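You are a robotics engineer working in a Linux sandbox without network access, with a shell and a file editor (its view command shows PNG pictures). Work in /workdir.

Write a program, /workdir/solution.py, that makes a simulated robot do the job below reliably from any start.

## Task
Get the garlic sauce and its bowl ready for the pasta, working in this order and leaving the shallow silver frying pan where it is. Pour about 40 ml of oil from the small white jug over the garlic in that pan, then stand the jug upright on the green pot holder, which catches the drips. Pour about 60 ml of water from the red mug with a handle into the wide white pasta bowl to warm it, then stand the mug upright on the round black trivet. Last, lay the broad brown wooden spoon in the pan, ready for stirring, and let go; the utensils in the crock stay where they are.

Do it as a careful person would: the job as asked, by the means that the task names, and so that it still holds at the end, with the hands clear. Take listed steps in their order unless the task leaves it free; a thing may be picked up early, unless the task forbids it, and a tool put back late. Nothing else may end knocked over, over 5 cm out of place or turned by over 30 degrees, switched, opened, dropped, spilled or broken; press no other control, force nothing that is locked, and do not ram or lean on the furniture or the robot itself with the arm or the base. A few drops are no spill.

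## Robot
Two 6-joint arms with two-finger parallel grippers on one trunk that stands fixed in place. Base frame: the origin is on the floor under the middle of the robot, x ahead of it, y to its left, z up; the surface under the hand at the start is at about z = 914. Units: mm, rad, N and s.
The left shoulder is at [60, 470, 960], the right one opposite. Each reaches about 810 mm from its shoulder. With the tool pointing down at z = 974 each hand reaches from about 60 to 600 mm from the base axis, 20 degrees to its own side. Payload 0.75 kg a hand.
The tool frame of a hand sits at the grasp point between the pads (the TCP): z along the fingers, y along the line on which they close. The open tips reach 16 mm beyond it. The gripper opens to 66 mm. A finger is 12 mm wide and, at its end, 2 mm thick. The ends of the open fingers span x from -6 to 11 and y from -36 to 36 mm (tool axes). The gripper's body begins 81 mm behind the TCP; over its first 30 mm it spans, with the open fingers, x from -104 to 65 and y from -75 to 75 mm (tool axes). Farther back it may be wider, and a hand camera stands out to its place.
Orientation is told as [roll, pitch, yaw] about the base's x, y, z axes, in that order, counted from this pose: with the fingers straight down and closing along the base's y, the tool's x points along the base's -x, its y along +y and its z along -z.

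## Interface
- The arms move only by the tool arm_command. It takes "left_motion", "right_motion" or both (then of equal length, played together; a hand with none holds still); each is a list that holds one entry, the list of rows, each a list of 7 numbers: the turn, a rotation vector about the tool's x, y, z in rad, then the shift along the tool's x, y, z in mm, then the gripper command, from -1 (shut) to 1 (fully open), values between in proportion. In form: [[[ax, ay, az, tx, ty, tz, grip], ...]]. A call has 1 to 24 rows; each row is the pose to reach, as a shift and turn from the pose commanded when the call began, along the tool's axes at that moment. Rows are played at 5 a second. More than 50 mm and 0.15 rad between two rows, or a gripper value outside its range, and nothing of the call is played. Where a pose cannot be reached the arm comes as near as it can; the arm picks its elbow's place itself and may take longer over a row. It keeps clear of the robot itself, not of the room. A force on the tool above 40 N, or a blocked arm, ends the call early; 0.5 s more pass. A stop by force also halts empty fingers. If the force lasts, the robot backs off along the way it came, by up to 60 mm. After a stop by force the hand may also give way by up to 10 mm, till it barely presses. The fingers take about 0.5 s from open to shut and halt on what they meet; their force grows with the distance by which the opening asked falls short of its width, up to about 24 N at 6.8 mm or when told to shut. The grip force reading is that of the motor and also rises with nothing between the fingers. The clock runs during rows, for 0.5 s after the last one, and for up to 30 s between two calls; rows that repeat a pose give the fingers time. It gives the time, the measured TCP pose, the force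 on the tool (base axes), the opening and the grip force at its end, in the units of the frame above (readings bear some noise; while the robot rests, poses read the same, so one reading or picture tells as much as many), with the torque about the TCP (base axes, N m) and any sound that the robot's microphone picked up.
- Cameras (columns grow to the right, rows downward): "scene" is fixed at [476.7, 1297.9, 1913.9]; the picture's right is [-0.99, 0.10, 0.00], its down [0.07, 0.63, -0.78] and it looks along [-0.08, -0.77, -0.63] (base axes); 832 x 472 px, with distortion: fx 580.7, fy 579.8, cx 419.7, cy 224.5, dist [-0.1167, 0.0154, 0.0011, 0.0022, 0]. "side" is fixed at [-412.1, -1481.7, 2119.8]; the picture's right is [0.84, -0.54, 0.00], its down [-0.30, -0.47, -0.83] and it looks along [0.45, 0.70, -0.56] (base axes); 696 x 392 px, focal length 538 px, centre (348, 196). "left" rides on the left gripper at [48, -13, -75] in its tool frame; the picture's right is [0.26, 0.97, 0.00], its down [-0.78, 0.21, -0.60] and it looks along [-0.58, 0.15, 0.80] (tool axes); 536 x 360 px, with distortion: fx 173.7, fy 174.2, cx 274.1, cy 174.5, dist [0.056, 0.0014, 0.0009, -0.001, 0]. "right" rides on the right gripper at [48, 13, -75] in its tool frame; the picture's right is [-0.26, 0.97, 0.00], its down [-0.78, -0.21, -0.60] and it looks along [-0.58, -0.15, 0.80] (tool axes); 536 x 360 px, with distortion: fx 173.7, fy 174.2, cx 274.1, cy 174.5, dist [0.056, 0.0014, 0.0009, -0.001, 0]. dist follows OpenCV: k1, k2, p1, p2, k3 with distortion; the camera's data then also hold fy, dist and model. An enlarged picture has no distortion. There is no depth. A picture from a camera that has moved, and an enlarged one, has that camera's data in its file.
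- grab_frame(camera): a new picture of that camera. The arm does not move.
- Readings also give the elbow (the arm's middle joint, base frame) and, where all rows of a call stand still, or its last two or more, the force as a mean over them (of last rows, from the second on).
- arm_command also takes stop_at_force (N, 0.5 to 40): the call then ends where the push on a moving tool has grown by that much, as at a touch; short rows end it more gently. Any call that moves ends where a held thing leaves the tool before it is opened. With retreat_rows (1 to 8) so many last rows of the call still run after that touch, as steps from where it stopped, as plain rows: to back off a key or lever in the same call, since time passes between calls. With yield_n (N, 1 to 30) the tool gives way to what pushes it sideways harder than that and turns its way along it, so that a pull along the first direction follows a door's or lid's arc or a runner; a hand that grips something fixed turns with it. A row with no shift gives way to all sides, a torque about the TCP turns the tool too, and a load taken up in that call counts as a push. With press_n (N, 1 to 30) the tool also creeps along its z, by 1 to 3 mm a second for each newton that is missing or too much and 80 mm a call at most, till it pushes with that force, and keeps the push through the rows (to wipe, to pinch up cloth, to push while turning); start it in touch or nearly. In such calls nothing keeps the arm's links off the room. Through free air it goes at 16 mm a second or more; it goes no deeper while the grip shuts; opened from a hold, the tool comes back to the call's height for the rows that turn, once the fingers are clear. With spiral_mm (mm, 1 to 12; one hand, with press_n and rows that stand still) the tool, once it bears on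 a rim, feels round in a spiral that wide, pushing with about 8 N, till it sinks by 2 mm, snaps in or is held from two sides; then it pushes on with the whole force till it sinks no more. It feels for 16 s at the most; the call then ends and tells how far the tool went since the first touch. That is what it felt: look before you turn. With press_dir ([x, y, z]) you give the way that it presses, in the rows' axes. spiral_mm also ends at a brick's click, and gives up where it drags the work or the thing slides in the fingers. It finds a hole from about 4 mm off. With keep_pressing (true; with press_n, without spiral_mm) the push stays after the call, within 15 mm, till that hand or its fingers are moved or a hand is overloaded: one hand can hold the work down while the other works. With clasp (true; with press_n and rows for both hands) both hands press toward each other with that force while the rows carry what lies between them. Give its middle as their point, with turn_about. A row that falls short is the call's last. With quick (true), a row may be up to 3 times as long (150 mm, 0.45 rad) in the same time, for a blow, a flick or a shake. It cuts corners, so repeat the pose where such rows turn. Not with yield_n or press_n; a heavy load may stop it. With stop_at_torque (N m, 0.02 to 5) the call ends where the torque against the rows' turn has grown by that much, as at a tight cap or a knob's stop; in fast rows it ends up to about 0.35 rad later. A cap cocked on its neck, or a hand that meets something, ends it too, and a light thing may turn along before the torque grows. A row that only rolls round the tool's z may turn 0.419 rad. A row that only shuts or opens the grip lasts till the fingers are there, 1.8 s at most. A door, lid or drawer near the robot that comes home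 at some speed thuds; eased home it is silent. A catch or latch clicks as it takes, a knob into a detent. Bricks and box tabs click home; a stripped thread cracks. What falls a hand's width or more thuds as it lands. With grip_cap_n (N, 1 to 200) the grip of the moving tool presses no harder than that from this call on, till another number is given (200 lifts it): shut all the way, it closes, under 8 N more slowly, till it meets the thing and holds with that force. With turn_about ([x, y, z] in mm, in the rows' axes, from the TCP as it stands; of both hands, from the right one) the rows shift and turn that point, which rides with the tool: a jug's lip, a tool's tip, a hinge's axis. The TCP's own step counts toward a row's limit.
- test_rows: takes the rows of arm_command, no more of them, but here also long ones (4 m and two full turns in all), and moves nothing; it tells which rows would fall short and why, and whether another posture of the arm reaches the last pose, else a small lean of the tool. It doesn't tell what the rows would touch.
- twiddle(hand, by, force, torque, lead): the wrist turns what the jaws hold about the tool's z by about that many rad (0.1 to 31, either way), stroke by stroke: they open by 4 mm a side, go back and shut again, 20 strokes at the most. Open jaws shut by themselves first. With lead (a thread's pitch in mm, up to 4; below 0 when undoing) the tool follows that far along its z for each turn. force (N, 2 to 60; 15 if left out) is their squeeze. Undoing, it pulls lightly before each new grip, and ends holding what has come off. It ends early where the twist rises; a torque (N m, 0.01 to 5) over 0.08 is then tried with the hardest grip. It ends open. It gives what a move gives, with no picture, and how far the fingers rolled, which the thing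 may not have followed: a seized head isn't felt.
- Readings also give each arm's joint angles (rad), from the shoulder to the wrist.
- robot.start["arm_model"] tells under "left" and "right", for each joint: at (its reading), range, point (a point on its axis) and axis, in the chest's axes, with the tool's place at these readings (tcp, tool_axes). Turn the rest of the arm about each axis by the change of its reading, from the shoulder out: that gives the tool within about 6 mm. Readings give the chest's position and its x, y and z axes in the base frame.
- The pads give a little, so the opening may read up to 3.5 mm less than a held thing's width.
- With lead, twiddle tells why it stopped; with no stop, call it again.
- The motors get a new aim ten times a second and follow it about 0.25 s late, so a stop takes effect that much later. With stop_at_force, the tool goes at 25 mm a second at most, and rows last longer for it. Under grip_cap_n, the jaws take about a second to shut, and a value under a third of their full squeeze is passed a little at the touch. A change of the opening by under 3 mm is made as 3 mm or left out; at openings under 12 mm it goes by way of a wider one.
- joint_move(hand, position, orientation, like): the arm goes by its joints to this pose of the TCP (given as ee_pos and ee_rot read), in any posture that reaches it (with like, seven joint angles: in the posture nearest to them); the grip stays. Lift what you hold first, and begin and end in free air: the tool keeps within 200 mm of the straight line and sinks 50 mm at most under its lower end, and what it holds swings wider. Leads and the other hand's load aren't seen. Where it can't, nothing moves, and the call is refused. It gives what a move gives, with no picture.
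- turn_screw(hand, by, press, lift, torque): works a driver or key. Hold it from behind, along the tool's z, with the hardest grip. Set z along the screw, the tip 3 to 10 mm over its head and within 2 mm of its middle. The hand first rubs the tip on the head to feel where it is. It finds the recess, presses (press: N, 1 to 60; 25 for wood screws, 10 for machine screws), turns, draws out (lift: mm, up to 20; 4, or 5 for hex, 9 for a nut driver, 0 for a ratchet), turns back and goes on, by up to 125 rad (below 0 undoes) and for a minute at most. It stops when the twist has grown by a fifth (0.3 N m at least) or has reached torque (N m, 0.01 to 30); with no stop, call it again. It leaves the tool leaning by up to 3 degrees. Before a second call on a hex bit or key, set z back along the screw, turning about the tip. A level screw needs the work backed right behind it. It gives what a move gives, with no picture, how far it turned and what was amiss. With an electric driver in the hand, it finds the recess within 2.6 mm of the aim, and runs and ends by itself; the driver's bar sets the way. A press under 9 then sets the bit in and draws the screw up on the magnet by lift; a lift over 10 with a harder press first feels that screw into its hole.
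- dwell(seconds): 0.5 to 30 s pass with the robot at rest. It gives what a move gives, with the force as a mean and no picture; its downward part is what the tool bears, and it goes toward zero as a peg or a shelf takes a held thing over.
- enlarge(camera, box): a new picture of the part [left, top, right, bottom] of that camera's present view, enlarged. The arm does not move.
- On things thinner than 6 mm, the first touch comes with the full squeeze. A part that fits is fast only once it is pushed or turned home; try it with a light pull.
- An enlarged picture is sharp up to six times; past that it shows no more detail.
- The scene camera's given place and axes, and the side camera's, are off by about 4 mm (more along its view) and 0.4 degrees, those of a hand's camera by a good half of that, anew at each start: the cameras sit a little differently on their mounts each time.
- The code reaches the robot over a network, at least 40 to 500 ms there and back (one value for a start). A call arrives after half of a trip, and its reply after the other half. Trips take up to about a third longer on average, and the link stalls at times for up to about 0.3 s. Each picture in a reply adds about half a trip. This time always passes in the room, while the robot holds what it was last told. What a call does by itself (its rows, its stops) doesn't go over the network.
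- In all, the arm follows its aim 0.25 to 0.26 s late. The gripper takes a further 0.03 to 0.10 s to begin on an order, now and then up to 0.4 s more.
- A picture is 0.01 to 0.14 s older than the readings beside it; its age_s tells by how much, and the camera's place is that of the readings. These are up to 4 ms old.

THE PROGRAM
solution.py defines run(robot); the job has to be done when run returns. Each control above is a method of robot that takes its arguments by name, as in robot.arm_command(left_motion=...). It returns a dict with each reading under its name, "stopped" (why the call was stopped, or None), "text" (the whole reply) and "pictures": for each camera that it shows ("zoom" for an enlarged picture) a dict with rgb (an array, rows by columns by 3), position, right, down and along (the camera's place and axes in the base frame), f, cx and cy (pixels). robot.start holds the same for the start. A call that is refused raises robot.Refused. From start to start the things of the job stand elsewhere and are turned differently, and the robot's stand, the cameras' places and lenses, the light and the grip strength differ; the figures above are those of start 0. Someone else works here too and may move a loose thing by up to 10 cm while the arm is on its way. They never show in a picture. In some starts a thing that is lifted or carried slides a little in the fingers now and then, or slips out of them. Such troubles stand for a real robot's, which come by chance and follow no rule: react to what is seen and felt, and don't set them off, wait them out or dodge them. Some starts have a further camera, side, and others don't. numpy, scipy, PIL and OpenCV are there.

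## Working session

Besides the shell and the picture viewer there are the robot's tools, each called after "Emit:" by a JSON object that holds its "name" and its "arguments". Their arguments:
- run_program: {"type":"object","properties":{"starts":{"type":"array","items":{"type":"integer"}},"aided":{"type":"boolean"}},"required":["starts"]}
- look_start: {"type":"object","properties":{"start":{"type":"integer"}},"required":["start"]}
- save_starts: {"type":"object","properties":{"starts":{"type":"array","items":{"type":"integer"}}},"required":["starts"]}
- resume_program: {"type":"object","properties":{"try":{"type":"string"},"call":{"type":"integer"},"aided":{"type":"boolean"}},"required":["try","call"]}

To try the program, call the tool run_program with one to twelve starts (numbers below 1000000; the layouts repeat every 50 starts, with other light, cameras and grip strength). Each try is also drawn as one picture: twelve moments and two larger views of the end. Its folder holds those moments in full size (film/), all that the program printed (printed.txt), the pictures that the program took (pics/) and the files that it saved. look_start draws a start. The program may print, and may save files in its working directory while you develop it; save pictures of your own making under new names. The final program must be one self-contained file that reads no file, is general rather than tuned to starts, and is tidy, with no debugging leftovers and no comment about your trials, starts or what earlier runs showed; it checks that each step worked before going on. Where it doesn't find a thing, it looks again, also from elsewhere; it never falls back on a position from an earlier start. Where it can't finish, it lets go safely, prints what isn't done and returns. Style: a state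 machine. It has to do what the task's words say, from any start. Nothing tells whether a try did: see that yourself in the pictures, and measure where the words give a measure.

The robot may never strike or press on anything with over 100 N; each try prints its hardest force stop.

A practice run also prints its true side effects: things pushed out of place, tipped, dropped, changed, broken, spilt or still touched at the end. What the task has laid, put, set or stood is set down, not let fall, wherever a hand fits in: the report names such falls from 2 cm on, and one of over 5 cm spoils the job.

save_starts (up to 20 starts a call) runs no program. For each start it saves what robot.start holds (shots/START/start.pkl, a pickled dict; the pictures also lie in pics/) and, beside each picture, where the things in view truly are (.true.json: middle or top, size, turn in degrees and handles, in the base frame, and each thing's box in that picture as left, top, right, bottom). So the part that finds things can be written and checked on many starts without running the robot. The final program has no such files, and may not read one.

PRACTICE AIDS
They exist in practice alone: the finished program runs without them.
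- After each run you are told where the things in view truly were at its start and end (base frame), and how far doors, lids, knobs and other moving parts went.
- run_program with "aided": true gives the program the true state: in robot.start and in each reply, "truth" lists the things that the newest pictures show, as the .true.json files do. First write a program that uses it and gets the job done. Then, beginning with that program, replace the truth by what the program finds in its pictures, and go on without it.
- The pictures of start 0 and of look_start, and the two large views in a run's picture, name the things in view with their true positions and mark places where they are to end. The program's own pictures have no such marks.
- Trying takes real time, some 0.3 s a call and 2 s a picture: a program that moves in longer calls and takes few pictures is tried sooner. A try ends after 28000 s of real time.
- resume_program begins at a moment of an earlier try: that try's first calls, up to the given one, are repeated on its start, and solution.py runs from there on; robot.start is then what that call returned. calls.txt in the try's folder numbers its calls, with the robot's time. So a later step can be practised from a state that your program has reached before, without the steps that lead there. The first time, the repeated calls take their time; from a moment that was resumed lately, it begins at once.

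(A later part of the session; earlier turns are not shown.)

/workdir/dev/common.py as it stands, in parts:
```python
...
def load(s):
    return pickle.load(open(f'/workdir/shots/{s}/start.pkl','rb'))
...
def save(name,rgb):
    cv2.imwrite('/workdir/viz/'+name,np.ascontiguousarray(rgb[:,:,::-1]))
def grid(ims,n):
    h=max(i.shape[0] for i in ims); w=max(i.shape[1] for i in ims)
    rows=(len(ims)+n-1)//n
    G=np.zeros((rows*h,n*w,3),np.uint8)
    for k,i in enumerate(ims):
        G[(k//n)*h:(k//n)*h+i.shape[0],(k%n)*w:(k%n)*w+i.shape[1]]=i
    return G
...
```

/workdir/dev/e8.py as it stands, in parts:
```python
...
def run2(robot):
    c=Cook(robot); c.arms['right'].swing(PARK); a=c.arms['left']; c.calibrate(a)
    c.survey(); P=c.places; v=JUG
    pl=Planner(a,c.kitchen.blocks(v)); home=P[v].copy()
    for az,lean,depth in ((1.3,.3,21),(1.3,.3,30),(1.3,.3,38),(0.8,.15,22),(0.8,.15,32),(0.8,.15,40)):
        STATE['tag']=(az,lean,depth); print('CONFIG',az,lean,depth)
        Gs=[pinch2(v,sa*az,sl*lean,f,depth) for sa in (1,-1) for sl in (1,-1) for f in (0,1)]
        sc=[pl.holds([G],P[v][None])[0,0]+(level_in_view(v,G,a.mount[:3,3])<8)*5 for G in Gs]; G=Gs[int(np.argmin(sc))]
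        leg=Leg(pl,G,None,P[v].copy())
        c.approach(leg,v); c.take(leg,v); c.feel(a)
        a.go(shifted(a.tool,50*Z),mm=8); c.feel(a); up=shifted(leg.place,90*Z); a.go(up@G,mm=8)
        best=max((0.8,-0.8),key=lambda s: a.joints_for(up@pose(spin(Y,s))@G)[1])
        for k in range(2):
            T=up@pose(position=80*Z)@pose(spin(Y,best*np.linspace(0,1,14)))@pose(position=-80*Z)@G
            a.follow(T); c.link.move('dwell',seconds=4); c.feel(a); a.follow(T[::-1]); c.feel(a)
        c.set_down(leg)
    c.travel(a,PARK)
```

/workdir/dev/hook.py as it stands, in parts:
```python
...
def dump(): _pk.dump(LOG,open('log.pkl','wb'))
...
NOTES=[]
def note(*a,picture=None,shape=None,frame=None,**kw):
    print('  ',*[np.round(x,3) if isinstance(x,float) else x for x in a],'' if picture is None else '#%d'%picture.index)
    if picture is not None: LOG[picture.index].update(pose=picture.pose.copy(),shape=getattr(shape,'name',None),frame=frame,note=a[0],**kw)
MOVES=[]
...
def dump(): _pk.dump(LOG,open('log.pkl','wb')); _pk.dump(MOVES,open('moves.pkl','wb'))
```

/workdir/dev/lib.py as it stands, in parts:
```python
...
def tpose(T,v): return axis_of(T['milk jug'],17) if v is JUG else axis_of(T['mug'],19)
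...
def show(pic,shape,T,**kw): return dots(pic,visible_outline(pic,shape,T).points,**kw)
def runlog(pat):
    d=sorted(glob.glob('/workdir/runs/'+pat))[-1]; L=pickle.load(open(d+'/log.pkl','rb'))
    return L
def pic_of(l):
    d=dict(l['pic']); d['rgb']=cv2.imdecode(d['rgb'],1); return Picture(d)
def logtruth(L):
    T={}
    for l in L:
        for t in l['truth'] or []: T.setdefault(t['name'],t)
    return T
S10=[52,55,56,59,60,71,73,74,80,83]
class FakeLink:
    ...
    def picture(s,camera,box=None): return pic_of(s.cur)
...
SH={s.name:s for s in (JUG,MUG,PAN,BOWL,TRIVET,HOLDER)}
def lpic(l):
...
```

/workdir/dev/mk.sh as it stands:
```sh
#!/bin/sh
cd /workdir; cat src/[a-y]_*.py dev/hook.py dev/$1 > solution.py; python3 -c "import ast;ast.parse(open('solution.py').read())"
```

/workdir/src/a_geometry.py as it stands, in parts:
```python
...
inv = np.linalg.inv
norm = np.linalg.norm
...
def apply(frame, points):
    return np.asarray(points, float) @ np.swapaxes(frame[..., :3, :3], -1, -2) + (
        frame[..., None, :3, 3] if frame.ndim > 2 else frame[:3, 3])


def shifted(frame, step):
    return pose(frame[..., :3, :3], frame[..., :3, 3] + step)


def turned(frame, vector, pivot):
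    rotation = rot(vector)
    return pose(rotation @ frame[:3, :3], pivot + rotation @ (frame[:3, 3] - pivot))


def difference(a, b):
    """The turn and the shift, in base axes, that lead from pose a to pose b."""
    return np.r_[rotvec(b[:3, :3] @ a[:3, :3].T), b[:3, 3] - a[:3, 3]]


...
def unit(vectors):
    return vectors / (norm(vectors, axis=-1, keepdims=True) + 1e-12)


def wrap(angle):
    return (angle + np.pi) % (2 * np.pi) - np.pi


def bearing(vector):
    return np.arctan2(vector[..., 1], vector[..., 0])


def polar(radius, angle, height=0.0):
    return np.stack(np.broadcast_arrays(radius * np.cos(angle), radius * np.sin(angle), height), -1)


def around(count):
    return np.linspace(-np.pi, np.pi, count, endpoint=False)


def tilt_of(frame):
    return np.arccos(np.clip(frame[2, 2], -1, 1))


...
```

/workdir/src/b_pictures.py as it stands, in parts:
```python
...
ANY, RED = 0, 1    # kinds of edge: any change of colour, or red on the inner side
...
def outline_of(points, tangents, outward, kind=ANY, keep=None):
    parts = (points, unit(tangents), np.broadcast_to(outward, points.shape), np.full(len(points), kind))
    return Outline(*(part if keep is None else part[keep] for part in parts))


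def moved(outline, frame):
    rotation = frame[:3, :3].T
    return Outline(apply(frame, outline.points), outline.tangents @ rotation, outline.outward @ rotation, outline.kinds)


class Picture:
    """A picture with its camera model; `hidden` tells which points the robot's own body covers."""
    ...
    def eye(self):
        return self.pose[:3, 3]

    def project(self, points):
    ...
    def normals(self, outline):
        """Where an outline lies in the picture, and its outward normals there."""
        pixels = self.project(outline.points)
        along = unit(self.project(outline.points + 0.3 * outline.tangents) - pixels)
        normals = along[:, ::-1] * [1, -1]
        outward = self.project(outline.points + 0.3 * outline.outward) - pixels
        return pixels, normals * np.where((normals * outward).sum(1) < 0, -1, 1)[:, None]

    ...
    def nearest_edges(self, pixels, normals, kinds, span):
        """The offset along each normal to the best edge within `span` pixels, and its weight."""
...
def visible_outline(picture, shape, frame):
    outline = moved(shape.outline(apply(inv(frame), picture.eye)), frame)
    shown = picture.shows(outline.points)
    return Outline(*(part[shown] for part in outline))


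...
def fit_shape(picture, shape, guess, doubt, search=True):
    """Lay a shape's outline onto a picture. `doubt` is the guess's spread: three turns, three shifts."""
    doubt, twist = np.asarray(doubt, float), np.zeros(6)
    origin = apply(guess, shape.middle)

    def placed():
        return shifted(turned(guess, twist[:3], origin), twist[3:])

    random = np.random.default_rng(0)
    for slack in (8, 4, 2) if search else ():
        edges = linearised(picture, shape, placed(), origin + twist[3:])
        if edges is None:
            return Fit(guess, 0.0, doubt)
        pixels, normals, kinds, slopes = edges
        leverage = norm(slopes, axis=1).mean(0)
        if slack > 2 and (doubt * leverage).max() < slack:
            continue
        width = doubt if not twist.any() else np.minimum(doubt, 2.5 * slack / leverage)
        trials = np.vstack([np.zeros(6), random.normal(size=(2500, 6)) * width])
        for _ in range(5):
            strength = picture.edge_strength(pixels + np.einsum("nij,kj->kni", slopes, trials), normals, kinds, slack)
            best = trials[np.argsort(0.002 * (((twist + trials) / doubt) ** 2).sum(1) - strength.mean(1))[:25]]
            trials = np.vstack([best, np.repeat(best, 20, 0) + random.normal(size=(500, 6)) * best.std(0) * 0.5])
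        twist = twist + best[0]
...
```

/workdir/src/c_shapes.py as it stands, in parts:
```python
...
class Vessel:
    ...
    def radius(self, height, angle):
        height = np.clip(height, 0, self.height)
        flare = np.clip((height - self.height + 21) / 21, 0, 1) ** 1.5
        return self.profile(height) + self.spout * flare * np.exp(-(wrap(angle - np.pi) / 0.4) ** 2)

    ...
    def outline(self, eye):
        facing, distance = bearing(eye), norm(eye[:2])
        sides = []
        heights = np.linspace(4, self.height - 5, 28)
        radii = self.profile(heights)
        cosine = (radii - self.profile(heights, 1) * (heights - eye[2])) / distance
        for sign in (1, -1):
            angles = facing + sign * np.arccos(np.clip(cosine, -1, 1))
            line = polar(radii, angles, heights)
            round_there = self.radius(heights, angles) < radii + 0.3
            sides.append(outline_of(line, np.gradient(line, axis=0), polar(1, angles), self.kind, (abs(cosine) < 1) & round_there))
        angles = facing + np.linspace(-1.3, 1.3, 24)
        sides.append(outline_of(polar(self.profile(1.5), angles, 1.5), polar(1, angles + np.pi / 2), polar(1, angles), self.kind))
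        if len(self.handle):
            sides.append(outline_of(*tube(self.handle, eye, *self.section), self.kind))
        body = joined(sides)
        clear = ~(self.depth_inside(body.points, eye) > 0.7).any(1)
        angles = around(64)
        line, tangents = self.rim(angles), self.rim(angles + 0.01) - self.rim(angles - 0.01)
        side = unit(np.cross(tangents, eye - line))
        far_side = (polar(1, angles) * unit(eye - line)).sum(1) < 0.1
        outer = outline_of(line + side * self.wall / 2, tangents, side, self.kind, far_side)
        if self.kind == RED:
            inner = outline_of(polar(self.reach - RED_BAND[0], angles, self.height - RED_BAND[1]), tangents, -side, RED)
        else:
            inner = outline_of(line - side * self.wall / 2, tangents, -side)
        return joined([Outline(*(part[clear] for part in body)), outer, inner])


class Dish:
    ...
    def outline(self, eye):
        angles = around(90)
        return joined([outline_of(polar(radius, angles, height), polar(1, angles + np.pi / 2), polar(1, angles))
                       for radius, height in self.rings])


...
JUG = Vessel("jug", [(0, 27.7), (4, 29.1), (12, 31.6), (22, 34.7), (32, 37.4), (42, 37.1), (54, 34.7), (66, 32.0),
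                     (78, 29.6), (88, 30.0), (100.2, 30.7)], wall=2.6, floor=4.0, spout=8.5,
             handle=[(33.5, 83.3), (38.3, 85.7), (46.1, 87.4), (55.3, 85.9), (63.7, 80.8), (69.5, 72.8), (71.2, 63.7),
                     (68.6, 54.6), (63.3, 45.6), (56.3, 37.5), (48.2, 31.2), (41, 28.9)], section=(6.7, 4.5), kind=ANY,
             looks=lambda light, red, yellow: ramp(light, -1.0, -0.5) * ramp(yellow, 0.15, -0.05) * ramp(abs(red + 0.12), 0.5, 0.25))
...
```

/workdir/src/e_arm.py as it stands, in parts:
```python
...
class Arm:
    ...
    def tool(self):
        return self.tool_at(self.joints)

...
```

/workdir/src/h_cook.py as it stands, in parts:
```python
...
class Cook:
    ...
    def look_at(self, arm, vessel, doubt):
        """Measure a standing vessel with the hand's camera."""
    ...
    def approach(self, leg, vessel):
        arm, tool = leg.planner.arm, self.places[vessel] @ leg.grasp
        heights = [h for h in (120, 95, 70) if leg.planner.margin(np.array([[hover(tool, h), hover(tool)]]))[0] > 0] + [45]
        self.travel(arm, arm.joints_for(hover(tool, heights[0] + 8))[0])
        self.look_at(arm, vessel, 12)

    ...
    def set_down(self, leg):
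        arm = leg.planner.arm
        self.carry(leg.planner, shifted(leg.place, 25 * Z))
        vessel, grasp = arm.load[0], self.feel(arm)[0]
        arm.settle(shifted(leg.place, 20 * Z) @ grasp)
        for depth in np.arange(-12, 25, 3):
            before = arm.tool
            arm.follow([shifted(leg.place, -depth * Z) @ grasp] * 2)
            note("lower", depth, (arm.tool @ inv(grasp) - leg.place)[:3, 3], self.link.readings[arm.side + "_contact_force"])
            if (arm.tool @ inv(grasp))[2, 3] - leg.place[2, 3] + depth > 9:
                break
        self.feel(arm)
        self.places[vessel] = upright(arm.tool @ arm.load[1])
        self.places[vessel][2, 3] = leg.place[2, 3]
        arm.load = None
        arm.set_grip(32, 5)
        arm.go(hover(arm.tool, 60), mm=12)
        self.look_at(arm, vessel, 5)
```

View /workdir/viz/a.png

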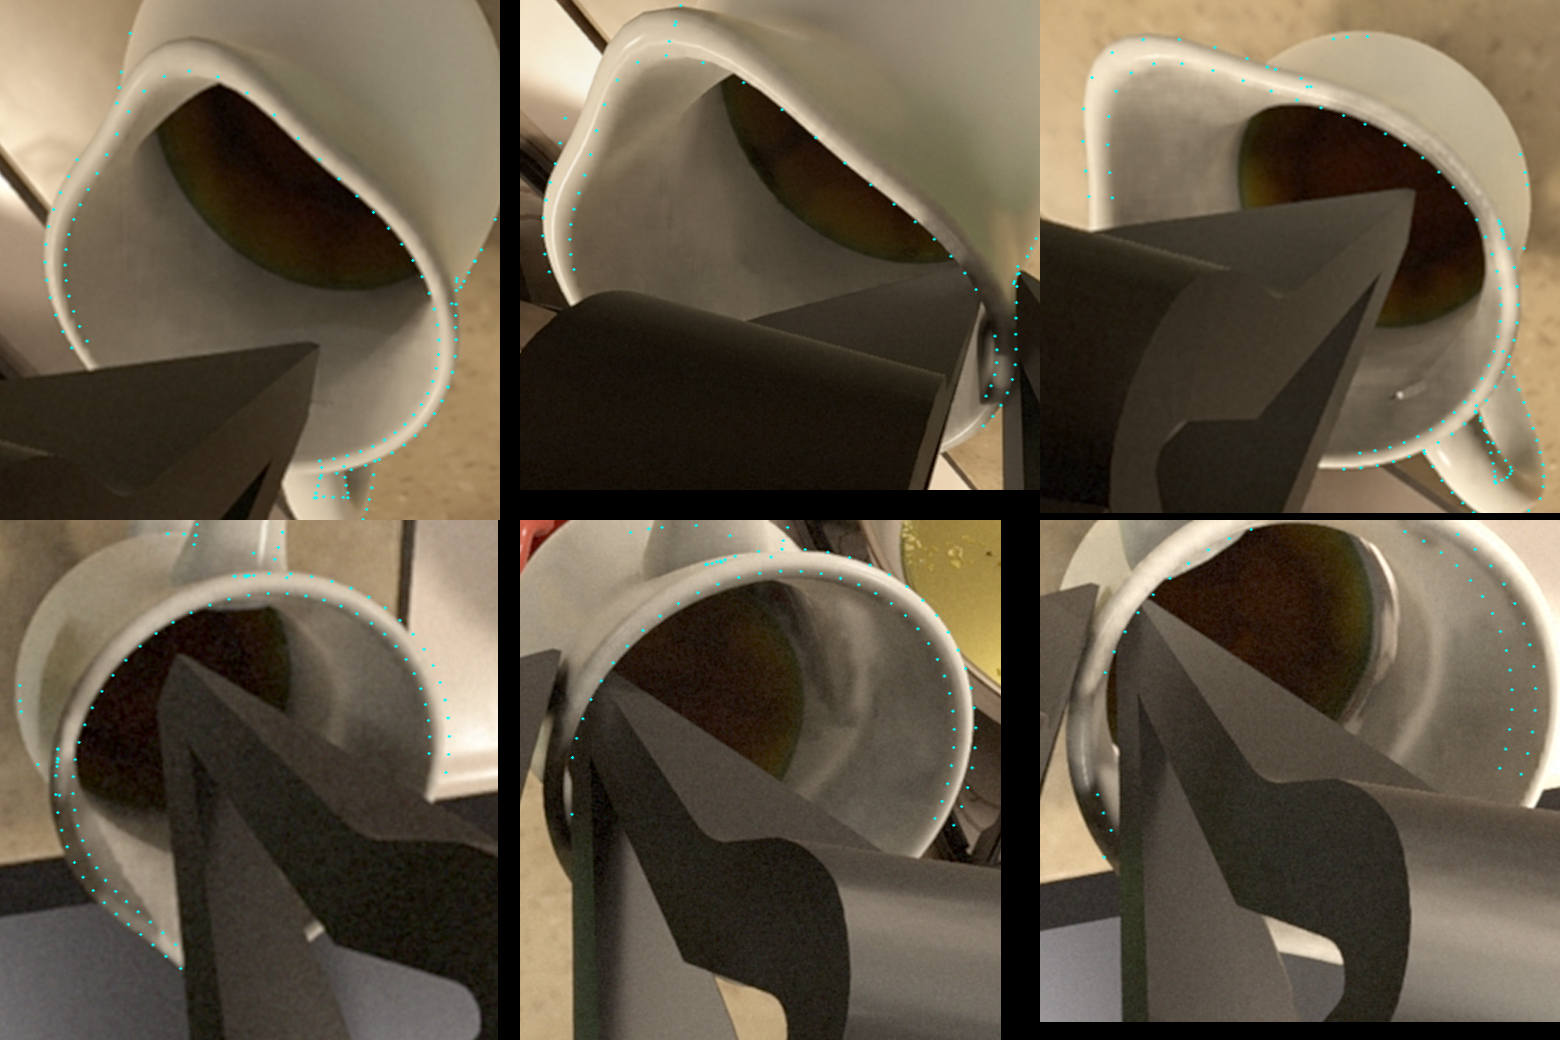

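```bash
cd /workdir/dev; cat > refine2.py <<'E'
import lib
from lib import *
from scipy.spatial import cKDTree
KZ=[0,4,12,22,32,42,54,66,78,88]; KA=[0,.12,.25,.4,.55,.75,1.0,1.5,2.2,np.pi]
H=JUG.handle[:,[0,2]]
HH=[(33.5, 83.3), (38.3, 85.7), (46.1, 87.4), (55.3, 85.9), (63.7, 80.8), (69.5, 72.8), (71.2, 63.7),(68.6, 54.6), (63.3, 45.6), (56.3, 37.5), (48.2, 31.2), (41, 28.9)]
p0=np.r_[27.7,29.1,31.6,34.7,37.4,37.1,34.7,32.0,29.6,30.0,30.7, 100.2,2.6,6.7,4.5, 8.5*np.exp(-(np.array(KA[:-1])/.4)**2), np.zeros(9), np.ravel(HH)]
class V2(Vessel):
    def radius(s,height,angle):
        height=np.clip(height,0,s.height); flare=np.clip((height-s.height+21)/21,0,1)**1.5
        return s.profile(height)+flare*s.dr(abs(wrap(angle-np.pi)))
    def rim(s,angle): return polar(s.radius(s.height,angle)-s.wall/2,angle,s.height-s.wall/2+s.dz(abs(wrap(angle-np.pi))))
from scipy.interpolate import CubicSpline
def make(p):
    v=V2('jug',list(zip(KZ+[p[11]],p[:11])),p[12],4,1,p[33:].reshape(-1,2),p[13:15],ANY,None)
    v.dr=CubicSpline(KA,np.r_[p[15:24],0],bc_type='clamped'); v.dz=CubicSpline(KA,np.r_[p[24:33],0],bc_type='clamped'); return v
v=make(p0); V=[]
for s in S10:
    L=runlog(f'010_start{s}'); T=logtruth(L)
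    for l in L:
        if l['tag'].endswith('jug'): V.append([pic_of(l),tpose(T,JUG),np.array([.005,.005,.05,5,5,4])])
for n,d,T in pickle.load(open('views.pkl','rb')):
    if n=='jug' and d['f']<1000: V.append([Picture(d),T,np.array([.03,.03,.05,5,5,5])])
for w in V: w[1]=fit_shape(w[0],JUG,w[1],w[2]).pose; w[0]._edge_maps={}
for r in ('012_start1','013_start1','013_start9','014_start1','014_start9','014_start14'):
    for l in runlog(r)[:50 if r=='014_start1' else 99]:
        if l.get('note')=='look' and l['shape']=='jug': V.append([lpic(l),l['frame'],np.array([.015,.015,.05,3,3,3])])
for w in V: w.append(w[1])
print(len(V))
keep0=lib.outline_of
def full(v,pic,T):
    lib.outline_of=lambda p,t,o,kind=ANY,keep=None: keep0(p,t,o,kind); d=v.depth_inside; v.depth_inside=lambda p,e:np.zeros((len(p),1))
    o=moved(v.outline(apply(inv(T),pic.eye)),T); lib.outline_of=keep0; v.depth_inside=d; return o
p=p0.copy()
for span in (8,7,6,5,4,3,3,2.5):
    v=make(p); A=[];B=[];sup=[]; vs=[make(p+.02*e) for e in np.eye(len(p))]
    for w in V:
        pic,T,sd,T0=w; o=visible_outline(pic,v,T); f=full(v,pic,T); idx=cKDTree(f.points).query(o.points)[1]
        sp=min(span,max(2.5,1.5*pic.focal[0]/norm(pic.eye-apply(T,v.middle))))
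        px,n=pic.normals(o); off,wt=pic.nearest_edges(px,n,o.kinds,sp); piv=apply(T,v.middle)
        Jp=np.stack([((pic.project(o.points+1e-3*m)-px)*n).sum(1)/1e-3 for m in [np.cross(a,o.points-piv) for a in (X,Y,Z)]+[X,Y,Z]],-1)
        Js=np.stack([((pic.project(full(u,pic,T).points[idx])-px)*n).sum(1)/.02 for u in vs],-1)
        tw=np.r_[difference(T0,T)[:3],piv-apply(T0,v.middle)]; W=wt/(1+(off/(.4*sp))**2)**2
        Hp=(Jp.T*W)@Jp+np.diag(1/sd**2); gp=(Jp.T*W)@off-tw/sd**2; C=(Js.T*W)@Jp
        A.append((Js.T*W)@Js-C@inv(Hp)@C.T); B.append((Js.T*W)@off-C@inv(Hp)@gp); w.append((Hp,gp,C,piv)); sup.append(np.median(abs(off)))
    R=np.eye(len(p))*.5; nh=24; D=np.diff(np.eye(12),2,axis=0); R[-nh:,-nh:]+=np.kron(D.T@D,np.eye(2))*3; D=np.diff(np.eye(11),1,axis=0); R[:11,:11]+=D.T@D*5
    D=np.diff(np.eye(9),2,axis=0); R[24:33,24:33]+=D.T@D*20
    dp=np.linalg.solve(sum(A)+R,sum(B)-R@(p-p0)); p+=dp
    for w in V:
        Hp,gp,C,piv=w.pop(); x=np.linalg.solve(Hp,gp-C.T@dp); w[1]=shifted(turned(w[1],x[:3],piv),x[3:])
    print(span,np.mean(sup),flush=True)
print(p[:15].round(2).tolist(),'\ndr',p[15:24],'\ndz',p[24:33],'\n',p[-nh:].reshape(-1,2).round(1).tolist())
v=make(p); E=np.array([difference(w[3],w[1]) for w in V[:20]]); print(np.degrees(E[:,:3].std(0)),E[:,3:].mean(0),E[:,3:].std(0))
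def crop(w):
    pic,T=w[:2]; c=pic.project(apply(T,JUG.rim(around(24)))); lo=np.maximum(c.min(0)-25,0).astype(int); hi=(c.max(0)+25).astype(int)
    k=420/max(hi-lo); im=show(pic,v,T,k=k); return im[int(lo[1]*k):int(hi[1]*k),int(lo[0]*k):int(hi[0]*k)]
save('a.png',grid([crop(V[k]) for k in (-1,-2,-6,-12,-26,-40)],3))
E
export OMP_NUM_THREADS=1; time python3 refine2.py
```

```text
78
8 0.6143344047975929
7 0.5402842635594397
6 0.5276018436416563
5 0.5094990984985833
4 0.5064476405694796
3 0.48701329673115057
3 0.48972539725001996
2.5 0.4594914147649736
[27.67, 29.13, 31.64, 34.72, 37.46, 37.15, 34.72, 32.07, 29.64, 30.02, 30.76, 100.37, 2.45, 6.74, 4.49] 
dr [ 8.34  7.28  4.9   2.17  0.66  0.12 -0.   -0.01  0.02] 
dz [-0.01 -0.03 -0.02 -0.02 -0.02  0.01 -0.01 -0.02  0.01] 
 [[34.3, 83.4], [38.7, 85.7], [45.9, 87.4], [54.9, 85.9], [63.5, 81.1], [69.5, 72.9], [71.3, 63.8], [68.7, 54.6], [63.3, 45.7], [56.3, 37.5], [48.3, 31.4], [41.0, 29.5]]
[0.24 0.13 0.14] [-0.01 -0.31  0.03] [0.4  1.78 1.5 ]
real	0m38.986s
user	0m38.632s
sys	0m1.630s
```

View /workdir/viz/a.png

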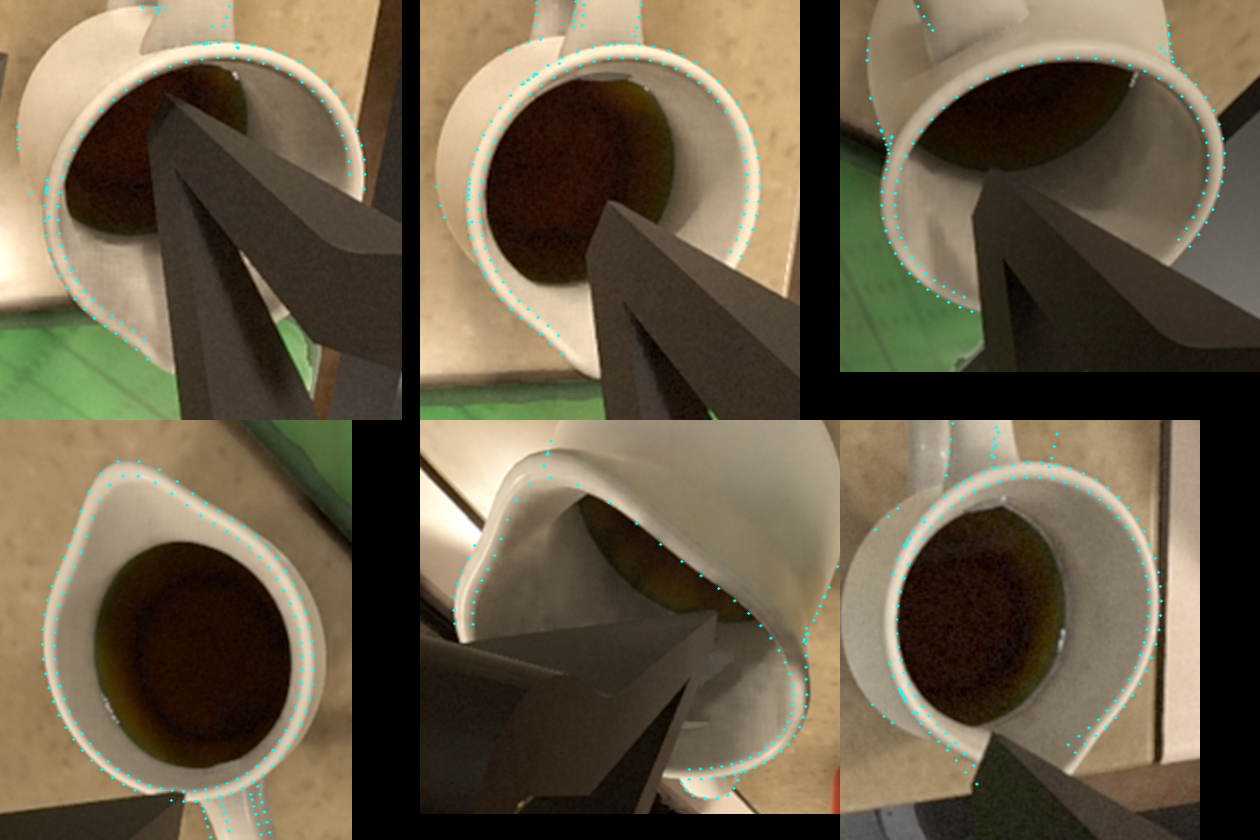

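```bash
cd /workdir; python3 - <<'E'
s=open('src/c_shapes.py').read()
s=s.replace('''        far_side = (polar(1, angles) * unit(eye - line)).sum(1) < 0.1
        outer = outline_of(line + side * self.wall / 2, tangents, side, self.kind, far_side)''','''        nearness = (polar(1, angles) * unit(eye - line)).sum(1)
        outer = outline_of(line + side * self.wall / 2, tangents, side, self.kind, nearness < 0.1)''')
s=s.replace('''inner = outline_of(line - side * self.wall / 2, tangents, -side)''','''inner = outline_of(line - side * self.wall / 2, tangents, -side, ANY, nearness > -0.05)''')
s=s.replace("/ 0.4) ** 2)","/ 0.345) ** 2)").replace("angles = around(64)","angles = around(96)")
open('src/c_shapes.py','w').write(s)
s=open('src/b_pictures.py').read()
s=s.replace("for slack in (8, 4, 2) if search","for slack in (16, 8, 4, 2) if search").replace("if slack > 2 and (doubt * leverage).max() < slack:","if slack > 2 and (doubt * leverage).max() < slack * (1.5 if slack > 8 else 1):")
open('src/b_pictures.py','w').write(s)
E
cd dev; sed -i 's/100.2,2.6,6.7/100.3,3.2,6.7/; s#/.4)\*\*2)#/.345)**2)#' refine2.py; export OMP_NUM_THREADS=1; time python3 refine2.py
```

```text
78
8 0.7444014143949458
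7 0.5714685840826818
6 0.4986109690846351
5 0.4814074427795798
4 0.46737896047305494
3 0.456279188622901
3 0.450027158280847
2.5 0.4403592198370741
[27.61, 29.1, 31.63, 34.72, 37.45, 37.14, 34.73, 32.04, 29.66, 30.07, 30.99, 100.19, 2.84, 6.73, 4.51] 
dr [ 7.89  6.94  4.63  2.09  0.63  0.08 -0.07 -0.15 -0.05] 
dz [ 0.58  0.27 -0.   -0.05 -0.01  0.01 -0.02  0.02  0.04] 
 [[34.3, 83.1], [38.5, 85.7], [45.9, 87.4], [54.9, 86.0], [63.5, 81.1], [69.5, 72.9], [71.2, 63.8], [68.7, 54.7], [63.3, 45.7], [56.4, 37.6], [48.4, 31.4], [41.1, 29.5]]
[0.25 0.13 0.12] [-0.03 -0.41  0.34] [0.53 2.03 1.68]
real	0m38.299s
user	0m38.321s
sys	0m1.372s
```

View /workdir/viz/a.png

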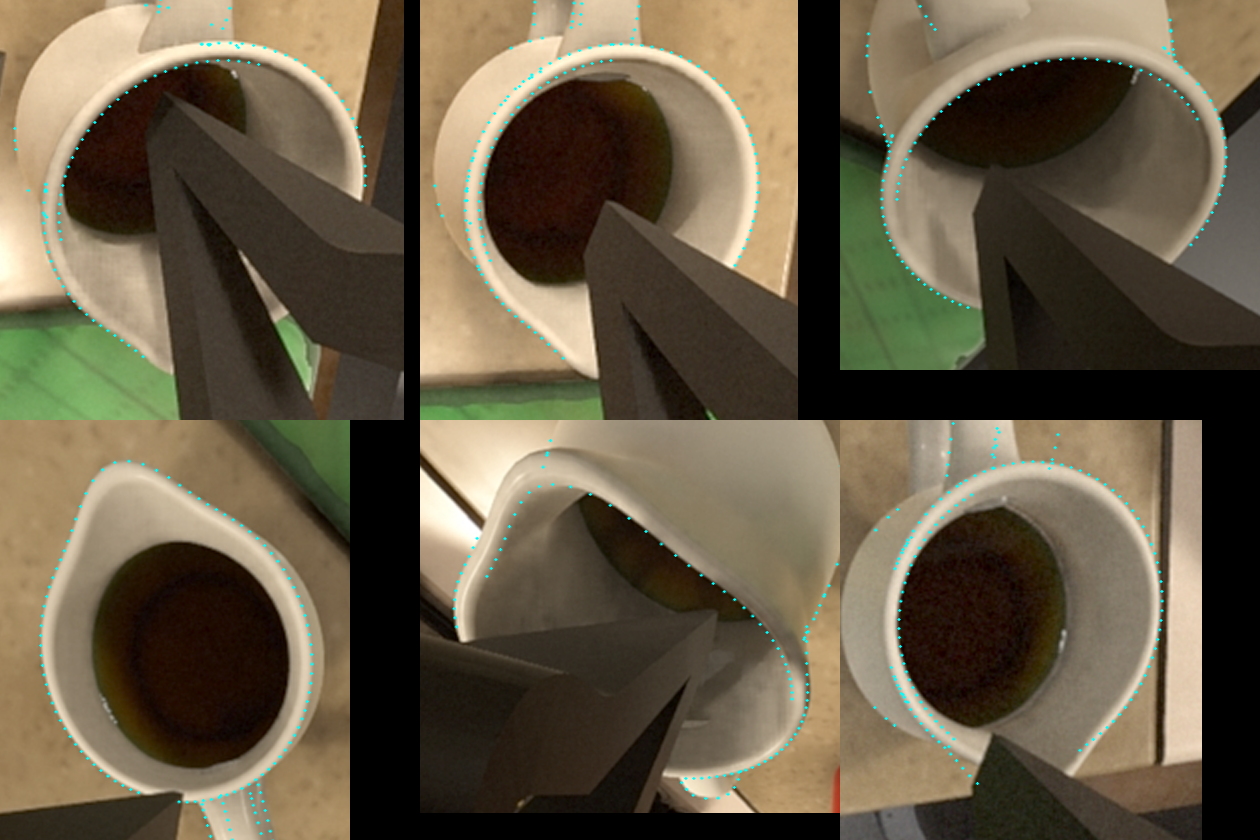

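```bash
cd /workdir; python3 - <<'E'
s=open('src/c_shapes.py').read()
s=s.replace("(78, 29.6), (88, 30.0), (100.2, 30.7)], wall=2.6, floor=4.0, spout=8.5","(78, 29.65), (88, 30.05), (100.2, 30.9)], wall=2.9, floor=4.0, spout=8.3").replace("(33.5, 83.3), (38.3, 85.7)","(34.3, 83.1), (38.5, 85.7)")
open('src/c_shapes.py','w').write(s)
E
cd dev; cat > t9.py <<'E'
from lib import *
for r in sys.argv[1:]:
    L=runlog(r); print(r); g=None
    for i,l in enumerate(L):
        if l.get('note')=='look':
            last=l; g=None
        if l.get('note')=='in hand':
            v=SH[l['shape']]; p=lpic(l); gap=l['read']['left_finger_gap']
            if g is None:
                q=lpic(last); g=inv(q.tool)@fit_shape(q,v,last['frame'],[.01,.01,.03,2,2,2]).pose; g0=g; first=True; print(' ',l['tag'])
            t=time.time(); f=fit_shape(p,v,p.tool@g,[.04,.04,.04,3,3,4]); n=inv(p.tool)@f.pose; l['frame']=f.pose
            d=difference(np.eye(4),inv(g)@n); tip=apply(inv(n),10*Z)
            print('   %3d t %3.0f gap %.1f sup %.2f'%(i,l['read']['t'],gap,f.support),'turn',d[:3]*57.3,'tip in vessel',np.array([norm(tip[:2]),np.degrees(bearing(tip)),tip[2]]),'tilt %.1f'%np.degrees(tilt_of(f.pose)),'%.1fs'%(time.time()-t)); g=n
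    pickle.dump(L,open('tmp_%s.pkl'%r,'wb'))
E
export OMP_NUM_THREADS=1; (python3 t9.py 014_start9 013_start9 > o0.txt 2>&1 & python3 t9.py 014_start1 012_start1 014_start14 > o1.txt 2>&1; wait); cat o0.txt o1.txt | cut -c1-110
```

```text
014_start9
  (1.3, 0.3, 21)
    15 t  54 gap 4.6 sup 0.44 turn [ 0.56  0.09 -0.03] tip in vessel [28.98 64.68 84.48] tilt 0.8 0.2s
    16 t  56 gap 4.6 sup 0.48 turn [ 1.19 -0.66 -0.93] tip in vessel [29.32 64.53 85.23] tilt 3.0 0.2s
    17 t  66 gap 4.6 sup 0.41 turn [ 0.02 -0.62 -0.99] tip in vessel [28.42 68.69 86.56] tilt 45.2 0.2s
    18 t  70 gap 4.6 sup 0.41 turn [ 0.81 -0.49  0.64] tip in vessel [28.79 64.83 84.84] tilt 3.0 0.2s
    19 t  78 gap 4.6 sup 0.44 turn [-0.32 -0.09 -0.5 ] tip in vessel [28.65 69.3  86.76] tilt 45.6 0.2s
    20 t  82 gap 4.6 sup 0.42 turn [ 0.67 -0.14  0.84] tip in vessel [29.   63.65 84.88] tilt 3.6 0.2s
    21 t  86 gap 3.8 sup 0.48 turn [ 0.12 -1.14 -1.61] tip in vessel [29.52 65.18 87.62] tilt 0.9 0.2s
    22 t  98 gap 3.8 sup 0.47 turn [ 0.46 -0.6  -0.37] tip in vessel [29.46 66.1  86.32] tilt 2.1 0.2s
  (1.3, 0.3, 30)
    27 t 116 gap 4.9 sup 0.26 turn [-2.06  1.8   0.07] tip in vessel [29.1  61.39 77.21] tilt 2.7 0.2s
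    28 t 119 gap 4.9 sup 0.34 turn [-2.76  0.39  0.11] tip in vessel [29.7  62.67 77.3 ] tilt 5.7 0.2s
    29 t 129 gap 4.9 sup 0.33 turn [-0.46  0.52 -1.28] tip in vessel [28.56 69.27 79.73] tilt 40.9 0.3s
    30 t 133 gap 4.9 sup 0.35 turn [ 0.49 -0.49  0.47] tip in vessel [29.43 62.62 77.35] tilt 5.2 0.2s
    31 t 141 gap 4.9 sup 0.29 turn [0.18 0.44 0.17] tip in vessel [29.29 64.54 78.19] tilt 40.9 0.3s
    32 t 145 gap 4.9 sup 0.31 turn [ 0.5  -0.91  2.19] tip in vessel [31.37 55.16 74.62] tilt 4.7 0.2s
    33 t 148 gap 4.9 sup 0.35 turn [-0.29  0.57  0.06] tip in vessel [29.78 60.   78.18] tilt 1.2 0.2s
    34 t 157 gap 4.9 sup 0.36 turn [-0.27 -0.51  0.48] tip in vessel [29.85 60.17 77.64] tilt 1.7 0.1s
  (1.3, 0.3, 38)
    39 t 172 gap 5.3 sup 0.38 turn [-7.14  3.28  0.46] tip in vessel [30.55 59.27 70.01] tilt 7.6 0.1s
    40 t 174 gap 5.3 sup 0.37 turn [-0.54  0.14  0.19] tip in vessel [30.61 59.05 70.  ] tilt 8.4 0.2s
    41 t 184 gap 5.3 sup 0.40 turn [ 0.58 -0.    1.09] tip in vessel [31.54 54.82 69.07] tilt 40.7 0.3s
    42 t 188 gap 5.3 sup 0.41 turn [-0.84 -0.33 -0.05] tip in vessel [30.9  57.53 69.55] tilt 8.2 0.2s
    43 t 196 gap 5.3 sup 0.42 turn [ 0.72 -0.09  0.49] tip in vessel [31.73 54.92 68.95] tilt 41.1 0.3s
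    44 t 200 gap 5.3 sup 0.40 turn [-0.83 -0.31  0.55] tip in vessel [30.93 56.79 70.3 ] tilt 8.1 0.2s
    45 t 204 gap 5.3 sup 0.42 turn [ 0.5  -0.41  0.11] tip in vessel [31.11 57.38 70.62] tilt 1.0 0.2s
    46 t 217 gap 5.7 sup 0.45 turn [0.47 1.08 0.29] tip in vessel [30.38 55.   70.35] tilt 0.9 0.2s
  (0.8, 0.15, 22)
    51 t 237 gap 4.6 sup 0.32 turn [-1.51 -1.89 -0.15] tip in vessel [28.35 39.51 87.85] tilt 2.3 0.2s
    52 t 239 gap 4.6 sup 0.31 turn [ 0.81 -0.56 -1.82] tip in vessel [30.04 43.38 91.44] tilt 1.9 0.2s
    53 t 249 gap 4.2 sup 0.27 turn [-0.61 -0.07 -1.17] tip in vessel [28.71 44.83 89.92] tilt 47.6 0.2s
    54 t 253 gap 4.2 sup 0.30 turn [ 0.48 -0.13 -0.57] tip in vessel [30.04 47.13 91.54] tilt 4.3 0.2s
    55 t 261 gap 4.2 sup 0.30 turn [-0.38 -1.13 -0.84] tip in vessel [32.25 45.   91.4 ] tilt 48.7 0.2s
    56 t 265 gap 4.2 sup 0.29 turn [ 0.05 -0.23 -0.02] tip in vessel [31.6  45.61 94.35] tilt 5.7 0.2s
    57 t 269 gap 4.2 sup 0.29 turn [-0.14  1.02  0.06] tip in vessel [29.09 50.12 92.57] tilt 1.4 0.2s
    58 t 282 gap 4.6 sup 0.29 turn [-0.48 -0.62 -0.11] tip in vessel [30.14 45.59 91.  ] tilt 0.9 0.2s
  (0.8, 0.15, 32)
    64 t 306 gap 4.9 sup 0.31 turn [-2.69 -0.49  0.77] tip in vessel [27.21 39.13 74.62] tilt 2.6 0.2s
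    65 t 308 gap 4.9 sup 0.26 turn [-0.29 -0.1  -0.65] tip in vessel [27.59 39.72 74.78] tilt 3.0 0.2s
    66 t 318 gap 4.9 sup 0.33 turn [-0.2   0.51  0.07] tip in vessel [27.12 40.04 77.22] tilt 43.3 0.2s
    67 t 322 gap 4.9 sup 0.33 turn [ 0.03 -0.09 -0.49] tip in vessel [27.38 40.49 76.75] tilt 2.9 0.2s
    68 t 330 gap 4.9 sup 0.29 turn [0.06 0.19 0.25] tip in vessel [26.92 40.51 77.45] tilt 43.2 0.2s
    69 t 334 gap 4.9 sup 0.32 turn [-0.26 -0.01 -0.51] tip in vessel [27.27 41.34 77.23] tilt 2.8 0.2s
    70 t 338 gap 4.9 sup 0.34 turn [-0.1  -0.1  -0.32] tip in vessel [27.46 41.28 77.53] tilt 5.7 0.2s
    71 t 349 gap 4.9 sup 0.24 turn [ 0.45 -0.6  -1.04] tip in vessel [29.25 42.44 77.25] tilt 2.0 0.2s
  (0.8, 0.15, 40)
    76 t 369 gap 4.2 sup 0.18 turn [-1.24  0.76  0.01] tip in vessel [25.32 59.31 67.5 ] tilt 1.2 0.2s
    77 t 371 gap 4.2 sup 0.41 turn [-0.88  0.32  0.02] tip in vessel [23.47 59.27 67.74] tilt 2.7 0.2s
    78 t 381 gap 4.2 sup 0.25 turn [ 0.51 -0.23  0.01] tip in vessel [25.17 61.13 66.56] tilt 44.2 0.2s
    79 t 385 gap 4.2 sup 0.32 turn [-0.48  0.26  0.  ] tip in vessel [24.23 63.13 66.72] tilt 2.2 0.2s
    80 t 393 gap 4.2 sup 0.25 turn [-0.62  0.34  0.01] tip in vessel [22.89 64.33 64.74] tilt 43.4 0.2s
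    81 t 397 gap 4.2 sup 0.42 turn [-0.52  0.81  0.  ] tip in vessel [23.03 66.02 63.9 ] tilt 3.4 0.2s
    82 t 400 gap 4.2 sup 0.40 turn [-1.69  0.42 -0.05] tip in vessel [24.07 67.6  63.73] tilt 4.1 0.2s
    83 t 414 gap 4.2 sup 0.41 turn [0.43 0.2  0.  ] tip in vessel [24.12 68.2  64.15] tilt 3.3 0.2s
013_start9
  jug
    15 t  53 gap 4.2 sup 0.43 turn [ 3.99 -0.25 -0.45] tip in vessel [29.34 64.6  88.46] tilt 4.8 0.1s
    16 t  60 gap 3.8 sup 0.44 turn [-0.02 -1.51 -1.39] tip in vessel [29.92 64.77 90.51] tilt 1.4 0.1s
    17 t  64 gap 3.8 sup 0.47 turn [ 0.58 -1.78 -0.56] tip in vessel [29.93 65.66 88.63] tilt 1.6 0.1s
014_start1
  (1.3, 0.3, 21)
    14 t  48 gap 5.0 sup 0.50 turn [-0.73  2.11 -0.  ] tip in vessel [26.29 79.26 82.68] tilt 2.6 0.2s
    15 t  50 gap 4.2 sup 0.36 turn [ 0.46 -0.72 -0.03] tip in vessel [27.6  75.52 82.53] tilt 3.1 0.1s
    16 t  60 gap 4.2 sup 0.34 turn [0.88 0.35 0.  ] tip in vessel [28.09 77.28 84.9 ] tilt 42.6 0.1s
    17 t  64 gap 4.2 sup 0.30 turn [ 0.09 -0.89  0.03] tip in vessel [28.58 75.72 84.55] tilt 1.9 0.1s
    18 t  72 gap 4.2 sup 0.38 turn [0.35 0.46 0.05] tip in vessel [28.44 77.13 85.92] tilt 42.9 0.1s
    19 t  75 gap 4.2 sup 0.28 turn [ 0.17 -0.41 -0.57] tip in vessel [28.65 77.28 86.64] tilt 2.4 0.1s
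    20 t  79 gap 4.2 sup 0.29 turn [0.49 0.02 0.08] tip in vessel [28.25 77.71 88.89] tilt 4.2 0.1s
    21 t  91 gap 4.2 sup 0.33 turn [ 0.33 -0.26  0.04] tip in vessel [28.67 78.27 89.24] tilt 1.6 0.1s
  (1.3, 0.3, 30)
    28 t 117 gap 5.4 sup 0.46 turn [-0.34  1.94  0.  ] tip in vessel [25.29 69.95 76.83] tilt 2.0 0.1s
    29 t 119 gap 5.4 sup 0.41 turn [0.86 0.41 0.31] tip in vessel [25.36 73.87 77.89] tilt 4.2 0.1s
    30 t 130 gap 5.4 sup 0.42 turn [-0.98  0.11 -0.3 ] tip in vessel [25.25 75.18 75.9 ] tilt 42.4 0.1s
    31 t 133 gap 5.4 sup 0.40 turn [ 0.34  0.12 -0.05] tip in vessel [25.82 74.19 78.37] tilt 2.3 0.1s
    32 t 141 gap 5.4 sup 0.39 turn [-0.87 -0.02  0.31] tip in vessel [25.55 75.8  76.79] tilt 42.2 0.1s
    33 t 145 gap 4.8 sup 0.35 turn [ 0.21 -0.05 -0.03] tip in vessel [26.43 74.14 77.55] tilt 2.5 0.1s
    34 t 148 gap 4.8 sup 0.40 turn [ 0.05 -0.5  -0.1 ] tip in vessel [25.97 73.15 78.64] tilt 1.0 0.1s
    35 t 160 gap 4.5 sup 0.40 turn [-0.34 -0.19 -0.02] tip in vessel [25.98 72.88 77.81] tilt 0.7 0.1s
  (1.3, 0.3, 38)
    40 t 182 gap 7.2 sup 0.26 turn [-1.1   0.62 -0.03] tip in vessel [31.55 60.97 69.39] tilt 1.4 0.1s
    41 t 184 gap 7.2 sup 0.24 turn [-0.34  0.96  0.5 ] tip in vessel [31.51 60.46 69.16] tilt 3.5 0.1s
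    42 t 194 gap 7.0 sup 0.30 turn [ 0.03  1.68 -0.1 ] tip in vessel [31.   62.64 70.6 ] tilt 40.6 0.3s
    43 t 198 gap 7.0 sup 0.23 turn [-0.31 -1.68  0.03] tip in vessel [32.08 58.62 69.34] tilt 2.6 0.1s
    44 t 206 gap 6.9 sup 0.30 turn [-0.03  1.32  0.34] tip in vessel [31.27 61.18 70.34] tilt 40.9 0.3s
    45 t 210 gap 6.7 sup 0.28 turn [-0.38 -0.43  0.24] tip in vessel [31.12 60.26 70.  ] tilt 3.8 0.2s
    46 t 213 gap 4.8 sup 0.15 turn [-2.09  0.77 -0.33] tip in vessel [30.97 62.52 73.12] tilt 2.2 0.1s
    47 t 226 gap 4.6 sup 0.19 turn [-1.78  0.79 -0.53] tip in vessel [31.   63.03 72.83] tilt 2.5 0.2s
  (0.8, 0.15, 22)
    54 t 256 gap 4.0 sup 0.17 turn [-0.04 -0.94  0.1 ] tip in vessel [ 25.86 -36.68  85.25] tilt 0.9 0.2s
    55 t 258 gap 3.8 sup 0.16 turn [-0.44 -0.37  0.43] tip in vessel [ 25.65 -39.4   86.33] tilt 1.4 0.1s
    56 t 268 gap 3.8 sup 0.16 turn [ 0.32 -0.23 -1.13] tip in vessel [ 26.24 -36.43  87.25] tilt 45.7 0.3s
    57 t 272 gap 3.8 sup 0.09 turn [-0.62  2.43 -0.01] tip in vessel [ 22.98 -48.03  85.61] tilt 1.1 0.1s
    58 t 280 gap 3.8 sup 0.11 turn [ 0.64 -0.81  0.15] tip in vessel [ 23.79 -41.16  87.39] tilt 44.4 0.3s
    59 t 283 gap 3.8 sup 0.10 turn [ 0.04  2.93 -0.72] tip in vessel [ 21.41 -51.72  86.86] tilt 2.7 0.1s
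    60 t 287 gap 3.8 sup 0.12 turn [-0.05  0.04  0.12] tip in vessel [ 21.09 -51.68  88.24] tilt 0.6 0.1s
    61 t 298 gap 3.8 sup 0.08 turn [ 0.83  1.41 -0.71] tip in vessel [ 20.42 -53.87  85.8 ] tilt 1.8 0.2s
  (0.8, 0.15, 32)
    70 t 333 gap 4.5 sup 0.09 turn [ 0.08  2.06 -0.14] tip in vessel [ 22.66 -36.25  80.5 ] tilt 2.0 0.2s
012_start1
  jug
    14 t  49 gap 4.6 sup 0.40 turn [-0.51  0.69  0.79] tip in vessel [29.44 38.47 81.91] tilt 1.8 0.2s
    15 t  54 gap 4.6 sup 0.51 turn [-0.31 -0.55  0.52] tip in vessel [29.18 39.04 81.4 ] tilt 0.9 0.2s
    16 t  58 gap 4.6 sup 0.50 turn [-0.06 -0.12  0.11] tip in vessel [29.26 38.46 80.97] tilt 0.2 0.2s
    17 t  66 gap 4.5 sup 0.45 turn [ 0.95  0.23 -0.16] tip in vessel [29.51 39.45 82.44] tilt 47.4 0.1s
    18 t  76 gap 4.5 sup 0.34 turn [-1.15 -1.37  0.04] tip in vessel [30.63 31.66 84.94] tilt 1.8 0.1s
    19 t  84 gap 4.2 sup 0.24 turn [ 0.61 -0.54  0.02] tip in vessel [29.69 35.03 84.35] tilt 55.0 0.1s
    20 t  91 gap 4.2 sup 0.36 turn [ 0.03 -0.74  0.02] tip in vessel [29.72 36.37 84.17] tilt 1.0 0.1s
    21 t 100 gap 3.8 sup 0.33 turn [-0.61 -0.86  0.67] tip in vessel [29.15 37.73 83.24] tilt 60.0 0.1s
    22 t 105 gap 3.4 sup 0.32 turn [ 0.97 -1.24  0.18] tip in vessel [29.81 37.75 85.48] tilt 1.9 0.1s
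014_start14
  (1.3, 0.3, 21)
    14 t  63 gap 4.6 sup 0.58 turn [0.88 2.92 0.01] tip in vessel [28.27 80.67 84.36] tilt 3.4 0.1s
    15 t  66 gap 4.2 sup 0.47 turn [1.07 0.24 0.11] tip in vessel [28.92 82.34 86.08] tilt 4.5 0.1s
```

```bash
cd /workdir; python3 - <<'E'
s=open('dev/hook.py').read()
s=s.replace("def note(*a,picture=None,shape=None,frame=None,**kw):\n    print('  ',*[np.round(x,3) if isinstance(x,float) else x for x in a],'' if picture is None else '#%d'%picture.index)",
"_NF=open('notes.txt','w',buffering=1)\ndef note(*a,picture=None,shape=None,frame=None,**kw):\n    print('%3d'%len(MOVES),*[np.round(x,3) if isinstance(x,float) else x for x in a],'' if picture is None else '#%d'%picture.index,file=_NF)")
open('dev/hook.py','w').write(s)
s=open('dev/e8.py').read()
s=s.replace("((1.3,.3,21),(1.3,.3,30),(1.3,.3,38),(0.8,.15,22),(0.8,.15,32),(0.8,.15,40))","((1.3,.3,31),(1.0,.15,33),(1.3,.3,21))").replace("print('CONFIG'","note('CONFIG'").replace("for k in range(2):","for k in range(3):")
open('dev/e8.py','w').write(s)
s=open('src/h_cook.py').read()
s=s.replace("self.look_at(arm, vessel, 5)","self.look_at(arm, vessel, 12)")
open('src/h_cook.py','w').write(s)
E
dev/mk.sh e8.py
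```

```text
(no output)
```

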